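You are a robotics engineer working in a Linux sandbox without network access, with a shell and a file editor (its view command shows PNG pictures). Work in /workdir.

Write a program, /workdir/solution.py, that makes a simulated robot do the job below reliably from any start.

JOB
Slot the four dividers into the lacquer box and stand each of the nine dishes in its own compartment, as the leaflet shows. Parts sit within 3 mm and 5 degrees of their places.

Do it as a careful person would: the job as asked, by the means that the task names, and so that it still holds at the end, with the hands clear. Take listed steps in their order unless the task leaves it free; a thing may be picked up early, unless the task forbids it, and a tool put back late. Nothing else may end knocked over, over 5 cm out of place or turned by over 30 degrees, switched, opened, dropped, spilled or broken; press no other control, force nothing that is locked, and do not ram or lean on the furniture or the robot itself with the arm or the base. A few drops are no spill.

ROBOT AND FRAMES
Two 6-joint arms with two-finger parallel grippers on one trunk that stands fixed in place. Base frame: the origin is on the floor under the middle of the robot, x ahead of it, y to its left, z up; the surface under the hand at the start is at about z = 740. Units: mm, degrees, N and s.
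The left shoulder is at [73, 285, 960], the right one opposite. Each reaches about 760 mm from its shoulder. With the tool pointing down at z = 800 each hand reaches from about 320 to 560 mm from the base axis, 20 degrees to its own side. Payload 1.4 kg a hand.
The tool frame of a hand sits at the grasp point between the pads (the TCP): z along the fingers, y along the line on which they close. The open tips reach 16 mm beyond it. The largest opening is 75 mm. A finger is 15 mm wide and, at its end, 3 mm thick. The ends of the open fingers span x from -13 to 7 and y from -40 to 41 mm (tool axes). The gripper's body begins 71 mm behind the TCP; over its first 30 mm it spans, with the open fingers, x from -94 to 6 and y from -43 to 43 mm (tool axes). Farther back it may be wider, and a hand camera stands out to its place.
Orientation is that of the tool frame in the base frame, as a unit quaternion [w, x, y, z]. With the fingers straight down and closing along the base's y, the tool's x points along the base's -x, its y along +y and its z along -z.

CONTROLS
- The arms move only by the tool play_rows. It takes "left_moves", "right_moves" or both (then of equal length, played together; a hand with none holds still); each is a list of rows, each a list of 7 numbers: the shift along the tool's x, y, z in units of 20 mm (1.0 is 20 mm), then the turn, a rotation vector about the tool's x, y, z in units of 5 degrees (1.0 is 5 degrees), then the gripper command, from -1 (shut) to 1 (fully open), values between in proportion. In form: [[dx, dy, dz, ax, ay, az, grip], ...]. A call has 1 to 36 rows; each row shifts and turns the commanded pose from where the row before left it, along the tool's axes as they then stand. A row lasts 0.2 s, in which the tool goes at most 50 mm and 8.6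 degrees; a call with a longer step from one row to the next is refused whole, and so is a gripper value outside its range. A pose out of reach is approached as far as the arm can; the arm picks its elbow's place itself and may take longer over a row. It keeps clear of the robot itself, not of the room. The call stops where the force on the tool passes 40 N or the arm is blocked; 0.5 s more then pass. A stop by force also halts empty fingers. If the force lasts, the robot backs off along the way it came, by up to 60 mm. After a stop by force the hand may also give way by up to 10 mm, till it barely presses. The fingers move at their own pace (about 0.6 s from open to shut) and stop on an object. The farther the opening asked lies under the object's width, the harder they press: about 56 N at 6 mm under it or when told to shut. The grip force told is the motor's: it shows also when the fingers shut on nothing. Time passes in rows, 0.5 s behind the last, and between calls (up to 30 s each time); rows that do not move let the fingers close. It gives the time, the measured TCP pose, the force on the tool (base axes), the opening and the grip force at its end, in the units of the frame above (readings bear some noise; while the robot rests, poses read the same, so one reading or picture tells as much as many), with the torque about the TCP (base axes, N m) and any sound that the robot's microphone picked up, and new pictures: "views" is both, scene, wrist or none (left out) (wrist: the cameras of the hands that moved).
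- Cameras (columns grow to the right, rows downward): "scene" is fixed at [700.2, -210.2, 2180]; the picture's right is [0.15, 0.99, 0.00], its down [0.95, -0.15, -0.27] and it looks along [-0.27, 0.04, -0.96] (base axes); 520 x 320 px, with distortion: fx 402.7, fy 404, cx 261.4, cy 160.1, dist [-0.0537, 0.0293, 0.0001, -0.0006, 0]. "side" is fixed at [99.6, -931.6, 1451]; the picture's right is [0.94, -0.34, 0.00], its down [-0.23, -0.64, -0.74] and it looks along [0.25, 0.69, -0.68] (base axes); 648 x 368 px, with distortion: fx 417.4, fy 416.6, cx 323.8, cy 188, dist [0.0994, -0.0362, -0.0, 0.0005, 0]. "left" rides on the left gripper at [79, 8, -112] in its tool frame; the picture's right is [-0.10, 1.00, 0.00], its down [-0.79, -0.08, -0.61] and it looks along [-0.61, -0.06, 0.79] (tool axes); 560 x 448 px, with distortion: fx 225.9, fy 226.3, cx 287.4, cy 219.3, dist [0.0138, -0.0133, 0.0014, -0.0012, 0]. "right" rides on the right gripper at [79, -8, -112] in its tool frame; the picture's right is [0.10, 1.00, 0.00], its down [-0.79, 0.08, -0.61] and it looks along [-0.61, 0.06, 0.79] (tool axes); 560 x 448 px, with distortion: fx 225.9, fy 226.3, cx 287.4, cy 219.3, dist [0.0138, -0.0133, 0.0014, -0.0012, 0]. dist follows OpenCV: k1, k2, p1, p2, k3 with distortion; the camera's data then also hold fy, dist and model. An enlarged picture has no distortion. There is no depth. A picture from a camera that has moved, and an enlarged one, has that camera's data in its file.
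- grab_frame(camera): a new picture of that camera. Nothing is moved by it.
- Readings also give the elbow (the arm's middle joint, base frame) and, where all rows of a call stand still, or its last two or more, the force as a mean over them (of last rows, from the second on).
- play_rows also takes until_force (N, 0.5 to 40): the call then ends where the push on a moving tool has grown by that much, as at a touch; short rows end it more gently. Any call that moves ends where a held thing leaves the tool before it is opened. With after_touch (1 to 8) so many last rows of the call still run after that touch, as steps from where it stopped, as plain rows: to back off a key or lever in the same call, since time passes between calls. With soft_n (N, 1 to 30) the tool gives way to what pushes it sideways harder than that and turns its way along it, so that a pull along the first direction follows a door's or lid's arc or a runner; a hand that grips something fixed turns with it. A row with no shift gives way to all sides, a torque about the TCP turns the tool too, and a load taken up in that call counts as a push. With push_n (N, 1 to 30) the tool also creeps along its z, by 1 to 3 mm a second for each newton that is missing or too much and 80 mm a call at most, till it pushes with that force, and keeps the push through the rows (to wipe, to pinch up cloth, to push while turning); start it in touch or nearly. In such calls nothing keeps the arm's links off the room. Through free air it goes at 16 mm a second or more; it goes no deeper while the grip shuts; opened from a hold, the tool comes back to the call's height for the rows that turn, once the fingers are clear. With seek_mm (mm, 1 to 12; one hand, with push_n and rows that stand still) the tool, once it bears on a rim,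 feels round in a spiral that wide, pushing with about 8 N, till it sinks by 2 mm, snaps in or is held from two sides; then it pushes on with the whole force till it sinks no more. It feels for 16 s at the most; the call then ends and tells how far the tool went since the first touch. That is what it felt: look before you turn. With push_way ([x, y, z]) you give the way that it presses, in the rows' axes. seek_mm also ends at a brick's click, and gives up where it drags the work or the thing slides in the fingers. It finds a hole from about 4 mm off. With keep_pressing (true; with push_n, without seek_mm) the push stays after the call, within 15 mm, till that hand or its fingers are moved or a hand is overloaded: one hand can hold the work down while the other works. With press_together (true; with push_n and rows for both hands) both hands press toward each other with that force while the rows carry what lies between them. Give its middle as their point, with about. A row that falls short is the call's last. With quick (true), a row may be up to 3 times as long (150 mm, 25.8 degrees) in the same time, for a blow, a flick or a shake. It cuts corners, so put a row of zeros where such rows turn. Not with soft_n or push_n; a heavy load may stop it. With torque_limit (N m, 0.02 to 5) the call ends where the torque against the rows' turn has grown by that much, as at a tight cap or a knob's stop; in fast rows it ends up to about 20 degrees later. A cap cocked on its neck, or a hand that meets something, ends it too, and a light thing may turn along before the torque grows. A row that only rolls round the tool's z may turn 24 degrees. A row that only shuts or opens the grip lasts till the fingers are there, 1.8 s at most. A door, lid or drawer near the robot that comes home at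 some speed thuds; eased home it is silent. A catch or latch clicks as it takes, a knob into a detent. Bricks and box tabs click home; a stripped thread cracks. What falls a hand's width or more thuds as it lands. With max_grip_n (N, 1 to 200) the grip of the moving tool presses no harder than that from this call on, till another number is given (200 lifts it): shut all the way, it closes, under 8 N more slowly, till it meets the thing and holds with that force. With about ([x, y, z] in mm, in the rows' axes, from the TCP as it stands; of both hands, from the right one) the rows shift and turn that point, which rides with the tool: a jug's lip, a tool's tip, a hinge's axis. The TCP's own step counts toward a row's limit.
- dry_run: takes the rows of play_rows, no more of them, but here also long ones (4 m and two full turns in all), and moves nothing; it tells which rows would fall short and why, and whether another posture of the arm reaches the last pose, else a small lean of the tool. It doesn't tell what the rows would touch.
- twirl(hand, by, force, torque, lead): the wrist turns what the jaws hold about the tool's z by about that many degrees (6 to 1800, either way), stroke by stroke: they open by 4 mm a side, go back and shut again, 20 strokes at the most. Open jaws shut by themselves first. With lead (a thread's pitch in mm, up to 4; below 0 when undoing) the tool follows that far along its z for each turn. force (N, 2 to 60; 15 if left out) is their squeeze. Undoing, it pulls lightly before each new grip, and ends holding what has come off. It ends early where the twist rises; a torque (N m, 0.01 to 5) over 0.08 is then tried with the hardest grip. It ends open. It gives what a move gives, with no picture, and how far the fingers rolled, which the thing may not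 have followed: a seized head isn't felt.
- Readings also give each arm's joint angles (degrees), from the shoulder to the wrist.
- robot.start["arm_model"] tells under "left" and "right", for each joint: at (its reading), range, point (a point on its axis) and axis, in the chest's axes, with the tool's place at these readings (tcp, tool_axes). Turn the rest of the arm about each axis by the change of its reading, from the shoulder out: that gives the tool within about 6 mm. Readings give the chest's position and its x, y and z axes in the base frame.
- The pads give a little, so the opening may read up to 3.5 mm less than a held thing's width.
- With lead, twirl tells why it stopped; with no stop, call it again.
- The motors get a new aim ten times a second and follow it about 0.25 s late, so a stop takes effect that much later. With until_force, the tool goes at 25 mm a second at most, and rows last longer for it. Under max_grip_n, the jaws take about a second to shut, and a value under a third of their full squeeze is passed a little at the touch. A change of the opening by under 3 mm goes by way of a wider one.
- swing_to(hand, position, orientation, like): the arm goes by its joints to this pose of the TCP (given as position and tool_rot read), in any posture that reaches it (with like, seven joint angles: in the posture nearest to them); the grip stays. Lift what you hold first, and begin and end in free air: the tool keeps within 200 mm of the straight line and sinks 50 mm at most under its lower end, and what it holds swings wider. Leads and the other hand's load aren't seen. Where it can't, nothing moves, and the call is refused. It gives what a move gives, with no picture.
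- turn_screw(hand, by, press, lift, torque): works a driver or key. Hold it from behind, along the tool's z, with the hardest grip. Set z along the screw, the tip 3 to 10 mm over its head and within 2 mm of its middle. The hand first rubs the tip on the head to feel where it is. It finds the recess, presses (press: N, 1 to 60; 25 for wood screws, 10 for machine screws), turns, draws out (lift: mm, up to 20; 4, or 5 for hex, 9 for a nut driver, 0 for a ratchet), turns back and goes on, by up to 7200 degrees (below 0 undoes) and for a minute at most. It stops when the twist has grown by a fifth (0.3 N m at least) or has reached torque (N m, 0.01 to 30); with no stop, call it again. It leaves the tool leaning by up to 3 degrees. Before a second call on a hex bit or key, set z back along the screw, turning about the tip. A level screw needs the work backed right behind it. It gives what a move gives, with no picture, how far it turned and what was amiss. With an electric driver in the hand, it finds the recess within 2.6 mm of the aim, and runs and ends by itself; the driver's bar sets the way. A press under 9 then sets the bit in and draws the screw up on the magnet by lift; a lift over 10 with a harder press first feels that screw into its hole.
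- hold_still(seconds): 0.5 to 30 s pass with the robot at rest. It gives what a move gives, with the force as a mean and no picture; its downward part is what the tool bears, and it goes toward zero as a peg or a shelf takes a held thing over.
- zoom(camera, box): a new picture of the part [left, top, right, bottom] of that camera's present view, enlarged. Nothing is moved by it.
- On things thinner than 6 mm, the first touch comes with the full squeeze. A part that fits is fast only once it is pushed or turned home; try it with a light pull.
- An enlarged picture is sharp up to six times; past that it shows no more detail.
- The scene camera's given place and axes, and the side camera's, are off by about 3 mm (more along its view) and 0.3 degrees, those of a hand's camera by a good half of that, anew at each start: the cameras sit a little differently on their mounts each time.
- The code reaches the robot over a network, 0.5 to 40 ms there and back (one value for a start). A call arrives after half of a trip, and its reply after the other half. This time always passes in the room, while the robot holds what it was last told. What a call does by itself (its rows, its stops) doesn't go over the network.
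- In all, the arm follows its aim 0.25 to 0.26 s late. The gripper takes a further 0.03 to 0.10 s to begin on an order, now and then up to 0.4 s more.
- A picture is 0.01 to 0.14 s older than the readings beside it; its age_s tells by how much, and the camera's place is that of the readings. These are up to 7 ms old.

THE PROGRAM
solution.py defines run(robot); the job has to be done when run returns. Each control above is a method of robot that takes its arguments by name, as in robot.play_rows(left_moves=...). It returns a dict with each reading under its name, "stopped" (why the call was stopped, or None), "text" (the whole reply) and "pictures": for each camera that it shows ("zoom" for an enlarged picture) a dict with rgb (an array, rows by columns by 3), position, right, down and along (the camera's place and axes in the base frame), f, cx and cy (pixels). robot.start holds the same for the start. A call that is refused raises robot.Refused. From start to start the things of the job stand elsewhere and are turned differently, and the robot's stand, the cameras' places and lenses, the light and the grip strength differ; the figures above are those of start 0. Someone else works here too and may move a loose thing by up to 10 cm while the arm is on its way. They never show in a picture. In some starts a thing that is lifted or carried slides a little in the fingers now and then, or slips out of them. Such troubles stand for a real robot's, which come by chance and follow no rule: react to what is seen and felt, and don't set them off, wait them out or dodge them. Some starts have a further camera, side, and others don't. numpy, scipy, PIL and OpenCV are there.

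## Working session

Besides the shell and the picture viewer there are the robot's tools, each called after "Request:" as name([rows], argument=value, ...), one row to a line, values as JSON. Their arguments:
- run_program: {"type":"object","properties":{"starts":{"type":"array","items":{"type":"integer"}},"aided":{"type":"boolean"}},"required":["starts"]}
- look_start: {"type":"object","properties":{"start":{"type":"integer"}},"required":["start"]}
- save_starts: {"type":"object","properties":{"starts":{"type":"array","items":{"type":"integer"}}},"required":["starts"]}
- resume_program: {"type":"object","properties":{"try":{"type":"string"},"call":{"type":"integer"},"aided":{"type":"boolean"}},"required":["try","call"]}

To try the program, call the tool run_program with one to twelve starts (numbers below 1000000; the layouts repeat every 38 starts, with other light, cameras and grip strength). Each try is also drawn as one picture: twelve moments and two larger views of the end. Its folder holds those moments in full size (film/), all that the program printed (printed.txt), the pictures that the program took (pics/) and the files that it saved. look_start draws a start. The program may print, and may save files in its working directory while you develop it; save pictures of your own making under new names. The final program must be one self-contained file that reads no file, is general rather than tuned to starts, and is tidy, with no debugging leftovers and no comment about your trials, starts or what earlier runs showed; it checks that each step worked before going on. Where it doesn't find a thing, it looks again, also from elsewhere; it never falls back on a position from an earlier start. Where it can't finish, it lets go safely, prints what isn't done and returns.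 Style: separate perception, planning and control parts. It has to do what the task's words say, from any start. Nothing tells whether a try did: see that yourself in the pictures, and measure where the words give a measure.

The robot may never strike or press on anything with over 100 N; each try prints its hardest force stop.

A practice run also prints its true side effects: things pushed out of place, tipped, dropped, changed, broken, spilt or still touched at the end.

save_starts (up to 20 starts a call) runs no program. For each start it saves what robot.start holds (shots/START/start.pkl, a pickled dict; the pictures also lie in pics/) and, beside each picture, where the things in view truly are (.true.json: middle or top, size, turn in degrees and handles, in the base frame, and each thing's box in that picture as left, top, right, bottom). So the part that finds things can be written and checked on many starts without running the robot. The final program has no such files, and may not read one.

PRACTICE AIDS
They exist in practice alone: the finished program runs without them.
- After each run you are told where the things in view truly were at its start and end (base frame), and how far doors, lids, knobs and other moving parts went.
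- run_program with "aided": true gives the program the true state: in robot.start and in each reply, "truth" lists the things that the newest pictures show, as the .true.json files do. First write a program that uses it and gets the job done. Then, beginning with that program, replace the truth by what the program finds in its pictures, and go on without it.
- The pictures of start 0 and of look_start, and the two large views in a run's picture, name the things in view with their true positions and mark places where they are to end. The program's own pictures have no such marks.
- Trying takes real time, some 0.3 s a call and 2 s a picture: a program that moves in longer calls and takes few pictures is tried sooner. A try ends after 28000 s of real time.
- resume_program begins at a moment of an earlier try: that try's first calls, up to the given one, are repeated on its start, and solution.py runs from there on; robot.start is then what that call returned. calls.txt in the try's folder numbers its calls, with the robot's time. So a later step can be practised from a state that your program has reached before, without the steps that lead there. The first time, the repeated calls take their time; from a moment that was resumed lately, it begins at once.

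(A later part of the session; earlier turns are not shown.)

```bash
cd /workdir; sed -n 1,360p src/p6_job.py
```

```text
# ======================================================================================================
# Control: the job
# ======================================================================================================

BAR_GRIP, DISH_GRIP = 45.0, 30.0
ENTRY_GAPS = (2.0, 3.6, 1.0)    # how far from the wall a divider's end is let down, try by try
WALL_PULL = -4.0                # a divider's end is drawn this far past the wall, so that it stays against it
WELL_PLACED = 2.0               # a dish that is farther than this from its place is set again
MOST_IDLE_STEPS = 40            # so many steps in a row may pass with no further part in its place
DEAD_END_STEPS = 4              # a step that finds nothing to take counts for so many more


class DeadEnd(Trouble):
    """The next part is not to be found, or not within reach."""


def first_found(what, sightings):
    for found in sightings:
        if found is not None:
            return found
    raise DeadEnd(f"the {what} is nowhere to be seen")


class Job:
    def __init__(self, robot):
        self.robot, self.layout = robot, Layout()
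        self.arms = {side: Arm(robot, side) for side in ("right", "left")}
        self.models = {side: arm.model for side, arm in self.arms.items()}
        self.arm = self.arms["right"]       # the one at work; the other is parked
        self.load, self.calibrated = None, False
        self.bar_rests = []                 # where a divider can be stood on the tray again, the latest first
        self.bar_astray = False             # whether one may have fallen over
        self.unchecked = None               # the slot that a divider was brought to, until it has been looked at
        self.unsure = set()                 # dishes that may have fallen over
        self.fetched = []                   # the dishes that a hand has gone for, once for each time
        self.reached_for = set()            # dishes that the fingers have gone down to
        self.allowances = {}                # how far off to aim a dish that has missed its place before
        self.perch = None                   # the posture in free air from which the hand has gone down to work

    # ---- Getting about

    def travel(self, joints):
        arm, load = self.arm, self.load
        balls = hand_balls(arm.side, max(arm.width, arm.opening))
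        held = load.pose if load and not load.grasp.edgewise else None
        path = route(arm.model, arm.joints, joints, np.concatenate([balls, load.balls()]) if load else balls,
                     self.layout.solids(arm.model), held) if np.isfinite(joints).all() else None
        if path is None:
            raise Trouble(f"the {arm.side} arm has no clear way")
        self.perch = None
        arm.sweep(path)
        self.perch = joints

    def travel_to(self, tool):
        self.travel(self.arm.model.joints(tool))

    def park(self):
        joints = PARKED[self.arm.side].copy()
        if self.load:
            joints[3] = min(joints[3] - np.degrees(np.arcsin(self.load.grasp.tool[0, 2])), JOINT_MAX[3] - 2)
        if np.abs(self.arm.joints - joints).max() > 5:
            self.travel(joints)

    def use(self, side):
        if self.arm.side != side:
            self.park()
            self.arm, self.perch = self.arms[side], None
            self.arm.take_stock()
        return self.arm

    def change_hands(self, load):
        """Go on with the other arm and its load, while this one stays where it is."""
        self.layout.other_hand = self.arm.tool
        (self.arm,) = (arm for arm in self.arms.values() if arm is not self.arm)
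        self.load, self.perch = load, None

    def fold_arms(self):
        for side, arm in self.arms.items():
            arm.take_stock()
            folded = np.concatenate([arm.joints[:1], PARKED[side][1:]])
            arm.follow(np.concatenate([glide(arm.model, arm.joints, folded), glide(arm.model, folded, PARKED[side])]))
        self.arm.take_stock()

    def back_off(self):
        """After a setback, bring the hand into free air and see whether it still holds its part."""
        arm, perch, self.perch = self.arm, self.perch, None
        arm.model.setbacks.append(arm.joints)
        if perch is not None:
            arm.follow(glide(arm.model, arm.joints, perch, pace=0.4))
        try:
            arm.take_stock()
        except self.robot.Refused:
            self.park()
            arm.take_stock()
        if self.load:
            self.load.stopover, self.load.setbacks = None, self.load.setbacks + 1
            if not self.load.fills(arm.width):
                self.carry(None)

    def carry(self, load):
        self.load, self.arm.weight = load, DISH_WEIGHT if load and load.name in CELLS else 0.0

    def take(self, load, force):
        opening = self.arm.opening
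        self.arm.grip(0, max_grip_n=force)
        if not load.fills(self.arm.width, squarely=True):
            self.arm.grip(opening)
            raise Trouble(f"the fingers missed the {title(load.name)}")
        self.carry(load)

    def release(self):
        self.arm.grip(self.load.free_width)
        self.carry(None)

    def put_aside(self):
        """Stand the held part outside the box if it can be. Pressing it down a little sets it level in the fingers."""
        arm, load, layout = self.arm, self.load, self.layout
        if load.name in CELLS:
            cells = filter(partial(layout.has_room, load.name), (layout.box @ cell for cell in CELLS.values()))
            places = [*layout.rests(load.name, arm.tool, cells=False), *cells]
        elif load.grasp.edgewise:
            places = [load.origin]
        else:
            places = [rest for rest in self.bar_rests if not any(in_line(rest, bar) for _, bar in layout.racked)]
            places += [raised(layout.box @ slot, BAR_TOP) for _, slot in SLOTS[len(layout.filled):]]
        place, way = self.choose_rest(places)
        goal = place @ inv(load.pose)
        self.travel_to(pose(way) @ goal)
        arm.settle(raised(goal, 6), load.pose, (3, 1.5, 3, 1, 1, 1))
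        arm.step(raised(goal, -6), load.pose, pace=0.25)
        self.release()
        arm.step(pose(way) @ goal)

    def choose_rest(self, places):
        rest = plan_rest(self.arm.model, self.layout, self.load, places)
        if rest is None:
            raise Trouble(f"there is no place within reach for the {title(self.load.name)}")
        return rest

    # ---- Looking

    def table_view(self):
        whole = View(self.robot.grab_frame(camera="scene")["pictures"]["scene"])
        size = whole.size * 0.35
        corners = [(whole.size - size) * (column, row) for row in (0, 0.5, 1) for column in (0, 0.5, 1)]
        return stitched(whole, [enlarged(self.robot, "scene", corner, size) for corner in corners], 3)

    def views(self):
        """Views of the table: the fixed camera's, then those of the hands from one place after another."""
        self.park()
        view = self.table_view()
        self.layout.leaflet = find_leaflet(view)
        yield self.blanked(view)
        for side in [self.arm.side] if self.load else self.arms:
            for tool in lookouts(self.models[side], self.layout):
                yield self.blanked(self.look_from(side, tool))

    def blanked(self, view):
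        """The view without the arms' plate and the leaflet, which may hide a part of a dish."""
        screens = ((self.arm.model.base, PLATE_HULL), (self.layout.leaflet, LEAFLET_HULL))
        view.hidden |= view.covered([apply(frame, hull) for frame, hull in screens if frame is not None], 0)
        return view

    def look_from(self, side, tool):
        arm = self.use(side)
        if not self.load:
            arm.opening = FULL_OPENING
        self.travel_to(tool)
        return arm.look()

    def survey(self):
        """Look over the table afresh. Only what is in the box is carried over, and only if it is still there."""
        before, views = self.layout, self.views()
        view = next(views)
        box = first_found("box", (find_box(other, before.filled) for other in itertools.chain([view], views)))
        racked, dishes = find_racked_bars(view), find_dishes(view, box)
        racked += [(kind, box @ inv(before.box) @ bar) for kind, bar in before.racked if before.in_box(bar[:3, 3])]
        if self.load:
            dishes.pop(self.load.name, None)
        self.unsure |= {name for name, dish in before.dishes.items()
                        if name not in dishes or distance(dish, dishes[name]) > 12 or tilt_of(dish) > FALLEN}
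        placed = {name for name in before.placed & set(dishes) if distance(dishes[name], box @ CELLS[name]) < 3}
        self.unsure -= placed
        standing = [dish for name, dish in dishes.items() if name not in self.unsure]
        spots = find_free_spots(view, [box, *standing, *(bar for _, bar in racked), *before.spots]) + standing
        self.layout = Layout(box, before.leaflet, racked, before.filled, dishes, placed, spots, find_table(view))

    def sight_box(self, view, guess, doubt, share=0.6):
        """The box as the hand's camera places it."""
        solids = [apply(guess @ inv(self.layout.box) @ frame, DISH_HULL) for frame in self.layout.dishes.values()]
        hidden = view.hidden | view.covered(solids + ([self.load.corners(self.arm.tool)] if self.load else []))
        fit = fit_box(view, self.layout.filled, guess, doubt, self.arm.tool, hidden, share)
        if not fit.holds(share, 40):
            raise Trouble("the hand's camera does not show the box where it was")
        return fit.pose

    def calibrate(self):
        """Learn the arms' errors from views of the box. They count only if the box has stayed in its place."""
        box = self.layout.box
        for side in self.arms:
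            arm, misses = self.use(side), 0
            arm.model.forget()
            for tool in calibration_views(arm.model, self.layout):
                self.travel_to(tool)
                try:
                    seen = self.sight_box(arm.look(), box, 4 if arm.model.sightings else 9, 0.68)
                    arm.model.learn(arm.joints, box @ inv(seen) @ arm.tool)
                except Trouble:
                    misses += 1
                    if misses > 2:
                        raise
        self.survey()
        if np.any(np.abs(twist(box, self.layout.box)) > (2, 2, 2, 1, 1, 0.6)):
            raise Trouble("the box has moved")
        self.calibrated, self.unsure = True, set(CELLS) - set(self.layout.dishes)

    # ---- The box

    def shift_box(self, move):
        """Push the box a little away from the arms' plate. The soft arm has to aim beyond by as much as it lags."""
        arm, box, hold, way = self.use(move.side), self.layout.box, move.grasp.tool, pose(move.pick.way)
        arm.opening, shift, lag = BAR_OPENING, min(BOX_NEAREST + 25 - box[0, 3], 50), 0.0
        self.travel_to(way @ box @ hold)
        start = self.sight_box(arm.look(), box, 4) @ hold
        arm.settle(start, pose(16 * Z), (4, 3, 3, 2, 2, 2))
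        for _ in range(3):
            arm.step(pose(X * (shift + lag)) @ start, pace=0.25)
            lag = min(lag + shift - (arm.tool - start)[0, 3], 45)
        arm.step(way @ arm.tool)
        self.survey()

    # ---- Dividers

    def sight_bar(self, kind, guess, doubt):
        """A loose divider as the hand's camera places it. One that stands in the box has no room to be far off."""
        view, pivot = self.arm.look(), pose(self.arm.tool[:3, 3], guess[:3, :3])
        standing, height = tilt_of(guess) < 45, guess[2, 3] - TABLE_Z
        if standing and height < BOX_TOP + 10 and self.layout.in_box(guess[:3, 3]):
            ground, doubt = "box", np.minimum(doubt, 2)
        elif standing and height < 14:
            ground = "tray"
        else:
            ground, doubt, pivot = None, np.maximum(doubt, (0, 0, 1, 6, 1, 1.5)), guess @ BAR_MIDDLE
        fit = fit_shape(view, partial(bar_outline, kind=kind, ground=ground), guess, doubt, pivot)
        if not (fit.holds(0.5) and (ground != "tray" or bar_ends_there(view, fit.pose, kind, ground))):
            raise Trouble(f"the hand's camera does not show the {title(kind)} where it was")
        return fit.pose

    def sight_held_bar(self, view):
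        """Note how the divider over the box sits in the fingers, where it may have slid or sagged."""
        arm, load = self.arm, self.load
        bar, pads = arm.tool @ between_pads(load.pose, BAR_TOP), apply(arm.tool, 10 * Z)
        close = arm.look_closer(view, [pads, *apply(bar, [(-BAR_HALF - 10, 0, height) for height in (-5, BAR_TOP)])])
        pivot, outline = pose(pads, bar[:3, :3]), partial(bar_outline, kind=load.name, ground="box")
        steepness = unit(apply(inv(bar @ LOW_CORNER), view.pose[:3, 3]))[2]     # end on, a slide does not show
        fits = [fit_shape(close, outline, pivot @ nudge((0, 0, -drop, 0, sag, 0)) @ inv(pivot) @ bar,
                          (slide * steepness, 0.7, slide / 3, 0.2, 2.5, 0.2), pivot)
                for slide, drop, sag in ((0.7, 0, 0), (3, 0, 0), (3, 0, 7), (3, 0, -6), (3, 5, 7), (3, 5, 14))]
        fits = [fit for fit in fits if fit.holds(0.6, 12) and bar_ends_there(close, fit.pose, load.name, "box")]
        if not fits:
            raise Trouble(f"the hand's camera does not show the {title(load.name)} in the fingers")
        best = max(fit.share for fit in fits)
        load.pose = inv(arm.tool) @ next(fit.pose for fit in fits if fit.share > best - max(0.04, 3 / fit.count))
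        if tilt_of(load.grasp.tool @ load.pose) > 3:
            load.grasp, load.sag_doubt = replace(load.grasp, tool=inv(load.pose)), 3.5

    def examine_strips(self, kind, view):
        """Look closely at each place where this view may show a loose divider, and give its pose if it is there."""
        layout, strips = self.layout, []
        walls = [level_pose((0, 0, 0), 90 * quarter) @ pose(Y * (BOX_OUTER + 3)) for quarter in range(4)]
        known = [layout.box @ frame for frame in walls + [slot for _, slot in layout.filled]]
        for strip in find_strips(view, kind):
            if layout.on_table(strip[:3, 3], 0) and not any(in_line(strip, other) for other in known + strips):
                strips.append(strip)
        for strip in sorted(strips, key=lambda strip: any(in_line(strip, bar) for _, bar in layout.racked))[:4]:
            views = [(side, tool) for side in nearest_arms(strip[:3, 3])
                     for tool in side_views(self.models[side], layout, strip)]
            for side, tool in views[:2]:
                bar = fit_stray_bar(self.look_from(side, tool), kind, strip)
                if bar is not None:
                    return bar
        return next((bar for other, bar in find_racked_bars(view) if other == kind), None)

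    def search_bar(self, kind, slot):
        layout, self.bar_astray = self.layout, False
        bar = first_found(title(kind), (self.examine_strips(kind, view) for view in self.views()))
        layout.racked = [(other, frame) for other, frame in layout.racked if other != kind or not in_line(frame, bar)]
        if tilt_of(bar) > 45:
            self.fetch_fallen_bar(kind, bar)
        else:
            layout.racked.append((kind, squared(bar)))
            self.fetch_bar(kind, slot)

    def fetch_fallen_bar(self, kind, bar):
        """Take a divider by its edges, with the fingertips lightly on what it lies on."""
        move, self.bar_astray = plan_pick(self.models, self.layout, squared(bar), EDGE_GRASPS, BAR_TOP + 2), True
        if move is None:
            raise DeadEnd(f"the fallen {title(kind)} is not within reach")
        arm, hold, focus = self.use(move.side), move.grasp.tool, pose(16 * Z)
        arm.opening = EDGE_OPENING
        self.travel_to(pose(move.pick.way) @ squared(bar) @ hold)
        bar = squared(self.sight_bar(kind, bar, (3, 3, 2, 6, 1, 1)))
        arm.settle(raised(bar @ hold, 14), focus, (3, 1, 3, 2, 2, 1))
        arm.step(raised(bar @ hold, -6), focus, pace=0.25)
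        self.take(Load(kind, inv(hold), move.grasp, origin=bar), BAR_GRIP)
        self.bar_rests = self.bar_rests or [bar]
        arm.step(pose(move.pick.way) @ bar @ hold)

    def hand_over(self, slot):
        """Hold a divider that was taken by its edges upright, and let the other hand take it by its faces."""
        giver, load, layout = self.arm, self.load, self.layout
        (taker,) = (arm for arm in self.arms.values() if arm is not giver)
        plan = (plan_handover(giver.model, taker.model, layout, load, slot)
                or plan_handover(giver.model, taker.model, layout, load, inv(layout.box) @ self.bar_rests[0]))
        if plan is None:
            raise Trouble(f"the {taker.side} hand cannot take the {title(load.name)} over")
        self.travel_to(plan[0])
        layout.racked.append((load.name, giver.tool @ load.pose))
        self.change_hands(None)
        try:
            taker.take_stock()
            self.take_bar(-1, plan[1])
        except (Trouble, self.robot.Refused):
            self.persist(self.back_off)
            self.persist(self.park)
            raise
        finally:
            taken = self.load
            self.change_hands(load)
        for step in (self.release, partial(giver.step, giver.tool @ pose(-50 * Z)), self.park):
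            self.persist(step)
        self.change_hands(taken)
        layout.other_hand = None

    def fetch_bar(self, kind, slot):
        layout, self.bar_astray = self.layout, True
        choice = [index for index, (other, _) in enumerate(layout.racked) if other == kind]
        choice = [index for index in choice if layout.in_box(layout.racked[index][1][:3, 3])] or choice
        moves = {index: plan_bar(self.models, layout, index, slot) for index in choice}
        index = min(filter(moves.get, moves), key=lambda index: moves[index].cost, default=None)
        if index is None:
            raise DeadEnd(f"no {title(kind)} is within reach")
        self.take_bar(index, moves[index])

    def take_bar(self, index, move):
        """Go down on a standing divider and lift it, unless the other hand holds it.

        While one is in its slot, the box tells where it is.
        """
        arm, layout, hold = self.use(move.side), self.layout, move.grasp.tool
        kind, bar = layout.racked[index][0], layout.racked[index][1] @ move.pick.spin
        focus, slack = pose(rotation=hold[:3, :3].T), (2.5, 1.5, 2, 1, 0.7, 0.6)
        seat = inv(layout.box) @ bar
        seated = any(distance(seat, slot) < 1 for _, slot in SLOTS)

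        def sight(doubt=(2, 2, 0.05, 0.01, 0.01, 0.4)):
            nonlocal bar
            if seated:
                bar = self.sight_box(arm.look(), bar @ inv(seat), doubt[0]) @ seat
            else:
```

```bash
cd /workdir; sed -n 360,720p src/p6_job.py
```

```text
            else:
                bar = self.sight_bar(kind, bar, doubt)
            return bar @ hold

        for tool in [] if seated else side_views(arm.model, layout, bar)[:1]:
            arm.opening = FULL_OPENING
            self.travel_to(tool)
            sight((7, 7, 3, 0.1, 0.3, 1))
        arm.opening = BAR_OPENING
        self.travel_to(pose(move.pick.way) @ bar @ hold)
        goal = sight((3, 3, 0.05, 0.01, 0.01, 0.6))
        arm.settle(pose(0.4 * move.pick.way) @ goal, focus, (3, 3, 3, 1, 1, 1))
        arm.settle(goal, focus, slack)
        goal = arm.align(sight, focus, slack)
        self.take(Load(kind, between_pads(inv(arm.tool) @ bar, BAR_TOP), move.grasp), BAR_GRIP)
        del layout.racked[index]
        self.bar_astray = False
        if layout.other_hand is not None:
            return
        if not layout.in_box(bar[:3, 3]):
            self.bar_rests.insert(0, bar if any(in_line(bar, rest) for rest in self.bar_rests) else layout.beside(bar))
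        arm.step(raised(arm.tool, 14), self.load.pose, (1, 1, 2, 1, 0.5, 0.5), pace=0.25)
        if seated:
            sight()
            self.load.pose = self.load.pose @ pose(X * (inv(arm.tool @ self.load.pose) @ bar)[0, 3])
        arm.step(pose(move.pick.way) @ goal)
        self.travel_to(carrying_pose(arm.model, layout, self.load, arm.tool))

    def insert_bar(self, slot, way, gap):
        """Dip the end under the camera into its slot, draw it to the wall, then let the far end feel its way in."""
        arm, load, box = self.arm, self.load, self.layout.box

        def at(depth, gap, aside=0.0, slope=BAR_SLOPE, swing=0.0):
            slope += np.interp(depth, (9, 14), (load.sag_doubt, 0))
            return box @ slot @ entry_pose(depth, gap, aside, slope, swing) @ inv(load.pose)

        def sight(depth, gap):
            nonlocal box
            box = self.sight_box(arm.look(), box, 1.5)
            return at(depth, gap)

        above = pose(way) @ box @ slot @ showing_pose(load.grasp)
        self.travel_to(carrying_pose(arm.model, self.layout, load, above))
        self.travel_to(above)
        view = arm.look()
        self.sight_held_bar(view)
        box, corner = self.sight_box(view, box, 4), load.pose @ LOW_CORNER
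        arm.settle(at(-7, gap), corner, (1.5, 1.5, 2, 0.6, 0.5, 0.5))
        arm.align(partial(sight, -4, gap), corner, (0.9, 0.9, 2.2, 1.3, 0.8, 0.35))
        arm.step(at(5, gap - 0.5), corner, (0.5, 0.5, 1.5, 2, 1.2, 0.3), pace=0.15)
        slack = (0.5, 0.5, 1, 1.5, 1, 0.15)
        arm.feel_along([at(5 + 0.4 * row, max(WALL_PULL, -1.5 * row), aside)
                        for row, aside in enumerate((0, 0, 0, 1.5, 2.5, 0, -1.5, -2.5, 0, 0))], corner, slack)
        short, aside, high = arm.miss(sight(8, 0), corner)[:3]
        entered = abs(short) < 3 and abs(aside) < 2 and high < 4
        if entered:
            arm.feel_along([at(10 + row, WALL_PULL, swing=swing)
                            for row, swing in enumerate((0, 0, 0, 0, 0, 0.4, 0.8, 0, -0.4, -0.8, 0))], corner, slack)
            arm.feel_along([at(21, -1, slope=slope) for slope in np.linspace(BAR_SLOPE, -0.3, 7)], corner, slack)
            sight(0, 0)
            ends = apply(inv(box @ slot) @ arm.tool @ load.pose, [-X * BAR_HALF, X * BAR_HALF])
            entered = ends[:, 2].max() < 14
        if not entered:
            arm.step(at(-8, 1.5), corner, slack, pace=0.25)
        return entered

    def inspect_bar(self, kind):
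        """Look from the side whether a divider has gone right down. If not, note where it stands."""
        layout, slot, outline = self.layout, self.unchecked, partial(bar_outline, kind=kind, ground="box")
        for tool in side_views(self.arm.model, layout, layout.box @ slot)[:3]:
            view = self.look_from(self.arm.side, tool)
            box = self.sight_box(view, layout.box, 4)
            home = fit_shape(view, outline, box @ slot, (0.5, 0.3, 0.4, 0.5, 0.1, 0.1))
            high = best_fit(view, outline, [box @ slot @ stand for stand in HIGH_STANDS], (3, 2, 3, 2, 1.5, 1))
            if home.holds(max(0.45, high.share - 0.3)):
                layout.filled.append((kind, slot))
                break
            if high.holds(0.55):
                layout.racked.append((kind, layout.box @ inv(box) @ high.pose))
                break
        else:
            self.bar_astray = len(layout.racked) + len(layout.filled) < len(SLOTS)
        self.unchecked = None

    def deliver_bar(self, slot):
        layout, kind = self.layout, self.load.name
        rest = plan_rest(self.arm.model, layout, self.load, [layout.box @ slot])
        if rest:
            place, way = rest
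            self.unchecked = inv(layout.box) @ place
            if any(self.insert_bar(self.unchecked, way, gap) for gap in ENTRY_GAPS[self.load.setbacks % 4:]):
                self.release()
                self.arm.step(pose(way) @ self.arm.tool)
                return
        self.arm.model.setbacks.append(self.arm.joints)
        self.put_aside()
        raise Trouble(f"the {title(kind)} does not go into its slot")

    # ---- Dishes

    def sight_dish(self, view, name, guess, doubt):
        """A dish in line with the fingers, as the hand's camera places it. The doubt's y runs from pad to pad."""
        layout, tool = self.layout, self.arm.tool
        centre, fallen = apply(guess, DISH_MIDDLE), tilt_of(guess) > FALLEN
        in_the_way = [apply(self.arm.model.base, PLATE_HULL)]
        in_the_way += [apply(frame, DISH_HULL) for other, frame in layout.dishes.items()
                       if other != name and distance(frame, view.pose) < distance(guess, view.pose)]
        if fallen and layout.in_box(centre):
            toward = level_pose((*centre[:2], TABLE_Z), bearing(view.pose[:3, 3] - centre))
            in_the_way.append(apply(toward, cuboid((32, -50, 0), (36, 50, BOX_TOP))))
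        sunk = layout.in_box(centre) and guess[2, 3] < TABLE_Z + BOX_TOP - 5 and not fallen
        pivot = level_pose(centre, bearing(tool[:3, 1]) - 90)
        fit = fit_dish(view, guess, doubt, pivot, view.covered(in_the_way, 1), sunk)
        if not fit.holds(0.5):
            raise Trouble(f"the hand's camera does not show the {title(name)} where it was")
        return fit.pose

    def examine(self, name, view):
        """Look closely at each place where this view may show the dish, and give its pose if it is there."""
        layout, standing = self.layout, find_dishes(view, self.layout.box)
        others = [apply(layout.dishes[other], DISH_MIDDLE) for other in set(layout.dishes) - self.unsure - {name}]
        expected = [apply(dishes[name], DISH_MIDDLE) for dishes in (standing, layout.dishes) if name in dishes]
        points = []
        for point in expected + find_glaze(view, name):
            if layout.on_table(point, 35) and all(np.linalg.norm(point - other) > 35 for other in others + points):
                points.append(point)
        for point in points[:4]:
            floor = TABLE_Z + BOX_FLOOR if layout.in_box(point) else TRAY_Z - 2
            for side, tool in close_views(self.models, layout, point)[:2]:
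                dish = fit_stray_dish(self.look_from(side, tool), name, point, floor)
                if dish is not None and all(np.linalg.norm(apply(dish, DISH_MIDDLE) - other) > 25 for other in others):
                    return dish
        return None

    def search_dish(self, name):
        self.unsure.discard(name)
        self.layout.dishes[name] = first_found(title(name), (self.examine(name, view) for view in self.views()))

    def dish_step(self):
        """A dish that may have fallen is looked for first. One astray in the box or far off goes before the rest."""
        layout = self.layout
        if self.unsure:
            return partial(self.search_dish, min(self.unsure))

        def rank(name):
            return self.fetched.count(name) // 8, not layout.in_box(layout.dishes[name][:3, 3]), not layout.is_far(name)

        for name in sorted((name for name in CELLS if name in layout.dishes and name not in layout.placed), key=rank):
            move = plan_dish(self.models, layout, name)
            if move is None or move.cost > 13:
                move = plan_dish(self.models, layout, name, layout.rests(name, layout.dishes[name])[:45])
            if move is None and tilt_of(layout.dishes[name]) > 45:
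                move = plan_turning(self.models, layout, name)
            if layout.is_far(name) and (move is None or name in self.reached_for):
                move = plan_rake(self.models, layout, name) or move
            if move:
                return partial(self.fetch_dish if move.stroke is None else self.rake_dish, name, move)
        self.unsure = set(CELLS) - layout.placed
        raise DeadEnd("no dish is to be seen within reach")

    def rake_dish(self, name, move):
        """Draw a dish nearer with the last divider. Putting that back is then the next step."""
        layout, dish = self.layout, self.layout.dishes[name]
        kind, self.unchecked = layout.filled.pop()
        layout.racked.append((kind, layout.box @ self.unchecked))
        self.fetched.append(name)
        self.take_bar(-1, move)
        arm, tools, tip = self.arm, move.stroke @ inv(self.load.pose), self.load.pose @ inv(LOW_CORNER)
        self.travel_to(raised(tools[0], 60))
        self.unsure.add(name)
        aside, seen = move.stroke[0, :3, 1], self.sight_dish(arm.look(), name, dish, (6, 6, 4, 1, 1, 1))
        tools = pose(aside * (aside @ (seen - dish)[:3, 3])) @ tools
        arm.step(tools[0], tip, (4, 3, 3, 2, 1, 1), pace=0.3)
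        if arm.miss(tools[0], tip)[2] > 10:
            raise Trouble(f"the {title(kind)} does not come down beside the {title(name)}")
        postures = arm.model.joints(tools)
        arm.follow(np.concatenate([np.linspace(start, end, 6)[1:] for start, end in zip(postures, postures[1:])]))
        layout.dishes[name] = move.stopover
        self.reached_for.discard(name)
        arm.step(tools[-2], pace=0.25)
        arm.step(raised(tools[-2], 60))

    def fetch_dish(self, name, move):
        arm, layout = self.use(move.side), self.layout
        dish, hold, way = layout.dishes[name], move.pick.spin @ move.grasp.tool, pose(move.pick.way)
        focus, fallen = pose(8 * Z, move.grasp.tool[:3, :3].T), tilt_of(dish) > FALLEN
        slack = (1.2, 2, 1.5, 1.2, 1.2, 3) if move.grasp.short else (2.5, 2, 2.5, 1.2, 2, 3)

        def sight(doubt=2, askew=0.6):
            nonlocal dish
            dish = self.sight_dish(arm.look(), name, dish, (doubt, doubt, 0.7 * doubt, askew, askew, askew))
            return arm.model.stretched(upright(dish) @ hold, min(move.grasp.short, 6))

        self.fetched.append(name)
        arm.opening = DISH_OPENING
        self.travel_to(way @ upright(dish) @ hold)
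        self.unsure.add(name)
        goal = sight(2.5, 2) if fallen else sight(6)
        if np.isinf(strain(arm.model, upright(dish) @ hold)):
            layout.dishes[name] = raised(dish, (layout.dishes[name] - dish)[2, 3])
            self.unsure.discard(name)
            return
        wary = layout.is_far(name) and name not in self.reached_for
        self.reached_for.add(name)
        arm.settle(pose(0.6 * move.pick.way) @ goal, focus, (5, 2, 7, 2, 3, 3))
        arm.settle(goal, focus, slack)
        if not (fallen or layout.screened(arm.model, goal, goal[:3, 3])):
            goal = arm.align(sight, focus, slack)
        if wary and np.linalg.norm(arm.miss(goal, focus)[:3]) > 4.5:
            raise Trouble(f"the fingers do not get far enough round the {title(name)}")
        self.take(Load(name, between_pads(inv(arm.tool) @ dish, DISH_RIM), move.grasp, move.stopover), DISH_GRIP)
        del layout.dishes[name]
        arm.step(way @ goal)
        if not self.load.fills(arm.width):
            raise Trouble(f"the {title(name)} has not come up with the fingers")

    def deliver_dish(self, name):
        """Put the dish where it was meant to go, or else on the nearest free place that the hand can reach.

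        If it has turned in the fingers on the way, the hand comes anew with a lean that makes up for that.
        """
        arm, layout, load, planned = self.arm, self.layout, self.load, self.load.grasp
        wanted = layout.box @ CELLS[name] if load.stopover is None else load.stopover
        place, way = self.choose_rest(filter(partial(layout.has_room, name), (wanted, *layout.rests(name, wanted))))
        self.travel_to(pose(way) @ place @ planned.tool)
        view = arm.look()
        load.pose = find_held_dish(view, arm.tool, load.pose)
        load.grasp = plan_righting(arm.model, layout, load, place)
        if load.grasp is planned:
            self.stand_dish(view, place, way)
            self.unsure.discard(name)
            if np.hypot(*(inv(layout.box @ CELLS[name]) @ layout.dishes[name])[:2, 3]) < WELL_PLACED:
                layout.placed.add(name)

    def stand_dish(self, view, place, way):
        """Lower the dish, steering by the box if it goes in there, let go, and note where it has come to stand."""
        arm, load, held, box = self.arm, self.load, self.load.pose, self.layout.box
        target, in_box = inv(box) @ place, self.layout.in_box(place[:3, 3])
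        allowance = self.allowances.get(load.name, np.zeros(3))

        def at(height):
            rotation = (box @ target @ load.grasp.tool)[:3, :3]
            askew = np.degrees(np.cross(rotation @ load.pose[:3, 2], box[:3, 2]))
            rotation = turn(askew * min(1, 4 / (np.linalg.norm(askew) + 1e-9))) @ rotation
            tilt = np.radians(min(tilt_of(rotation @ load.pose[:3, :3]), 90))
            base = apply(load.pose, Z * DISH_TOP / 2 * (1 - np.cos(tilt)))
            dip = ((base - apply(load.pose, np.concatenate([DISH_BASE, DISH_WALL]))) @ rotation[2]).max()
            return pose(apply(box @ target, allowance + Z * (height + dip)) - rotation @ base, rotation)

        def sight(height, doubt=1.5, slip=(0.2, 0.01, 1, 0.01, 0.3, 0.01), view=None):
            nonlocal box
            view = view or arm.look()
            load.pose = inv(arm.tool) @ self.sight_dish(view, load.name, arm.tool @ held, slip)
            box = self.sight_box(view, box, doubt) if in_box else box
            return at(height)

        goal = sight(0, 4, (0.5, 0.2, 3, 0.2, 3, 0.01), view)
        arm.settle(pose(0.7 * way) @ goal, load.pose, (3, 3, 3, 1.5, 1.5, 3))
        held = load.pose
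        arm.settle(at(7), load.pose, (2, 2, 3, 1.5, 1.5, 4))
        if in_box:
            arm.align(partial(sight, 2), load.pose, (1.2, 1.2, 2, 2, 2, 6), looks=4)
        else:
            arm.step(at(-4), load.pose, (1, 1, 1, 2.5, 2.5, 5), pace=0.25)
        dish = upright(arm.tool @ load.pose)
        self.release()
        self.layout.dishes[load.name] = place
        arm.step(pose(way) @ arm.tool)
        view = arm.look()
        if in_box:
            box = self.sight_box(view, box, 2)
            dish = self.sight_dish(view, load.name, box @ target, (2.5, 2.5, 0.1, 0.3, 0.3, 0.01))
            self.allowances[load.name] = np.clip(allowance - 0.3 * (inv(box @ target) @ dish)[:3, 3], -1.5, 1.5)
        else:
            dish = self.sight_dish(view, load.name, dish, (3, 3, 3, 2, 2, 0.01))
        self.layout.dishes[load.name] = self.layout.box @ inv(box) @ dish

    # ---- The order of the work

    def next_step(self):
        """What the leaflet asks for next, or None when all is in."""
        layout = self.layout
        if not self.calibrated:
            return self.calibrate
        if layout.box[0, 3] < BOX_NEAREST and not self.load and self.unchecked is None:
            move = plan_pick(self.models, layout, layout.box, WALL_GRASPS, BAR_OPENING)
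            if move:
                return partial(self.shift_box, move)
        if len(layout.filled) < len(SLOTS):
            kind, slot = SLOTS[len(layout.filled)]
            if self.load:
                return partial(self.hand_over if self.load.grasp.edgewise else self.deliver_bar, slot)
            if self.unchecked is not None:
                return partial(self.inspect_bar, kind)
            at_hand = kind in dict(layout.racked) and not self.bar_astray
            return partial(self.fetch_bar if at_hand else self.search_bar, kind, slot)
        if self.load:
            return partial(self.deliver_dish, self.load.name) if self.load.setbacks % 4 < 3 else self.put_aside
        return self.dish_step() if self.undone() else None

    def undone(self):
        return ([title(kind) for kind, _ in SLOTS[len(self.layout.filled):]]
                + [title(name) for name in CELLS if name not in self.layout.placed])

    def work(self):
        """Go through the steps until a fresh look over the table finds nothing left, or nothing gets on any more."""
        fewest, idle, upset, looked = np.inf, 0, False, False
        while idle < MOST_IDLE_STEPS and (self.undone() or not looked):
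            idle += 1
            if len(self.undone()) < fewest:
                idle, fewest = 0, len(self.undone())
                for model in self.models.values():
                    model.setbacks.clear()
            try:
                if upset:
                    self.back_off()
                step = None if upset or self.layout.box is None else self.next_step()
                (step or self.survey)()
                upset, looked = False, step is None
            except (Trouble, self.robot.Refused) as trouble:
                print(f"Setback: {trouble}")
                upset, idle = True, idle + DEAD_END_STEPS * isinstance(trouble, DeadEnd)

    def finish(self):
        """Put down whatever is still in the hand and draw the arm back."""
        if self.undone():
            self.back_off()
        if self.load:
            self.put_aside()
        self.park()

    def persist(self, step, tries=3):
        for _ in range(tries):
            try:
                step()
                return True
            except (Trouble, self.robot.Refused) as trouble:
                print(f"Setback: {trouble}")
        return False


def run(robot):
    job = Job(robot)
    if job.persist(job.fold_arms):
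        job.work()
        job.persist(job.finish)
    undone = ", ".join(job.undone())
    print(f"Not in place: {undone}" if undone else "All dividers and dishes are in their places.")
```

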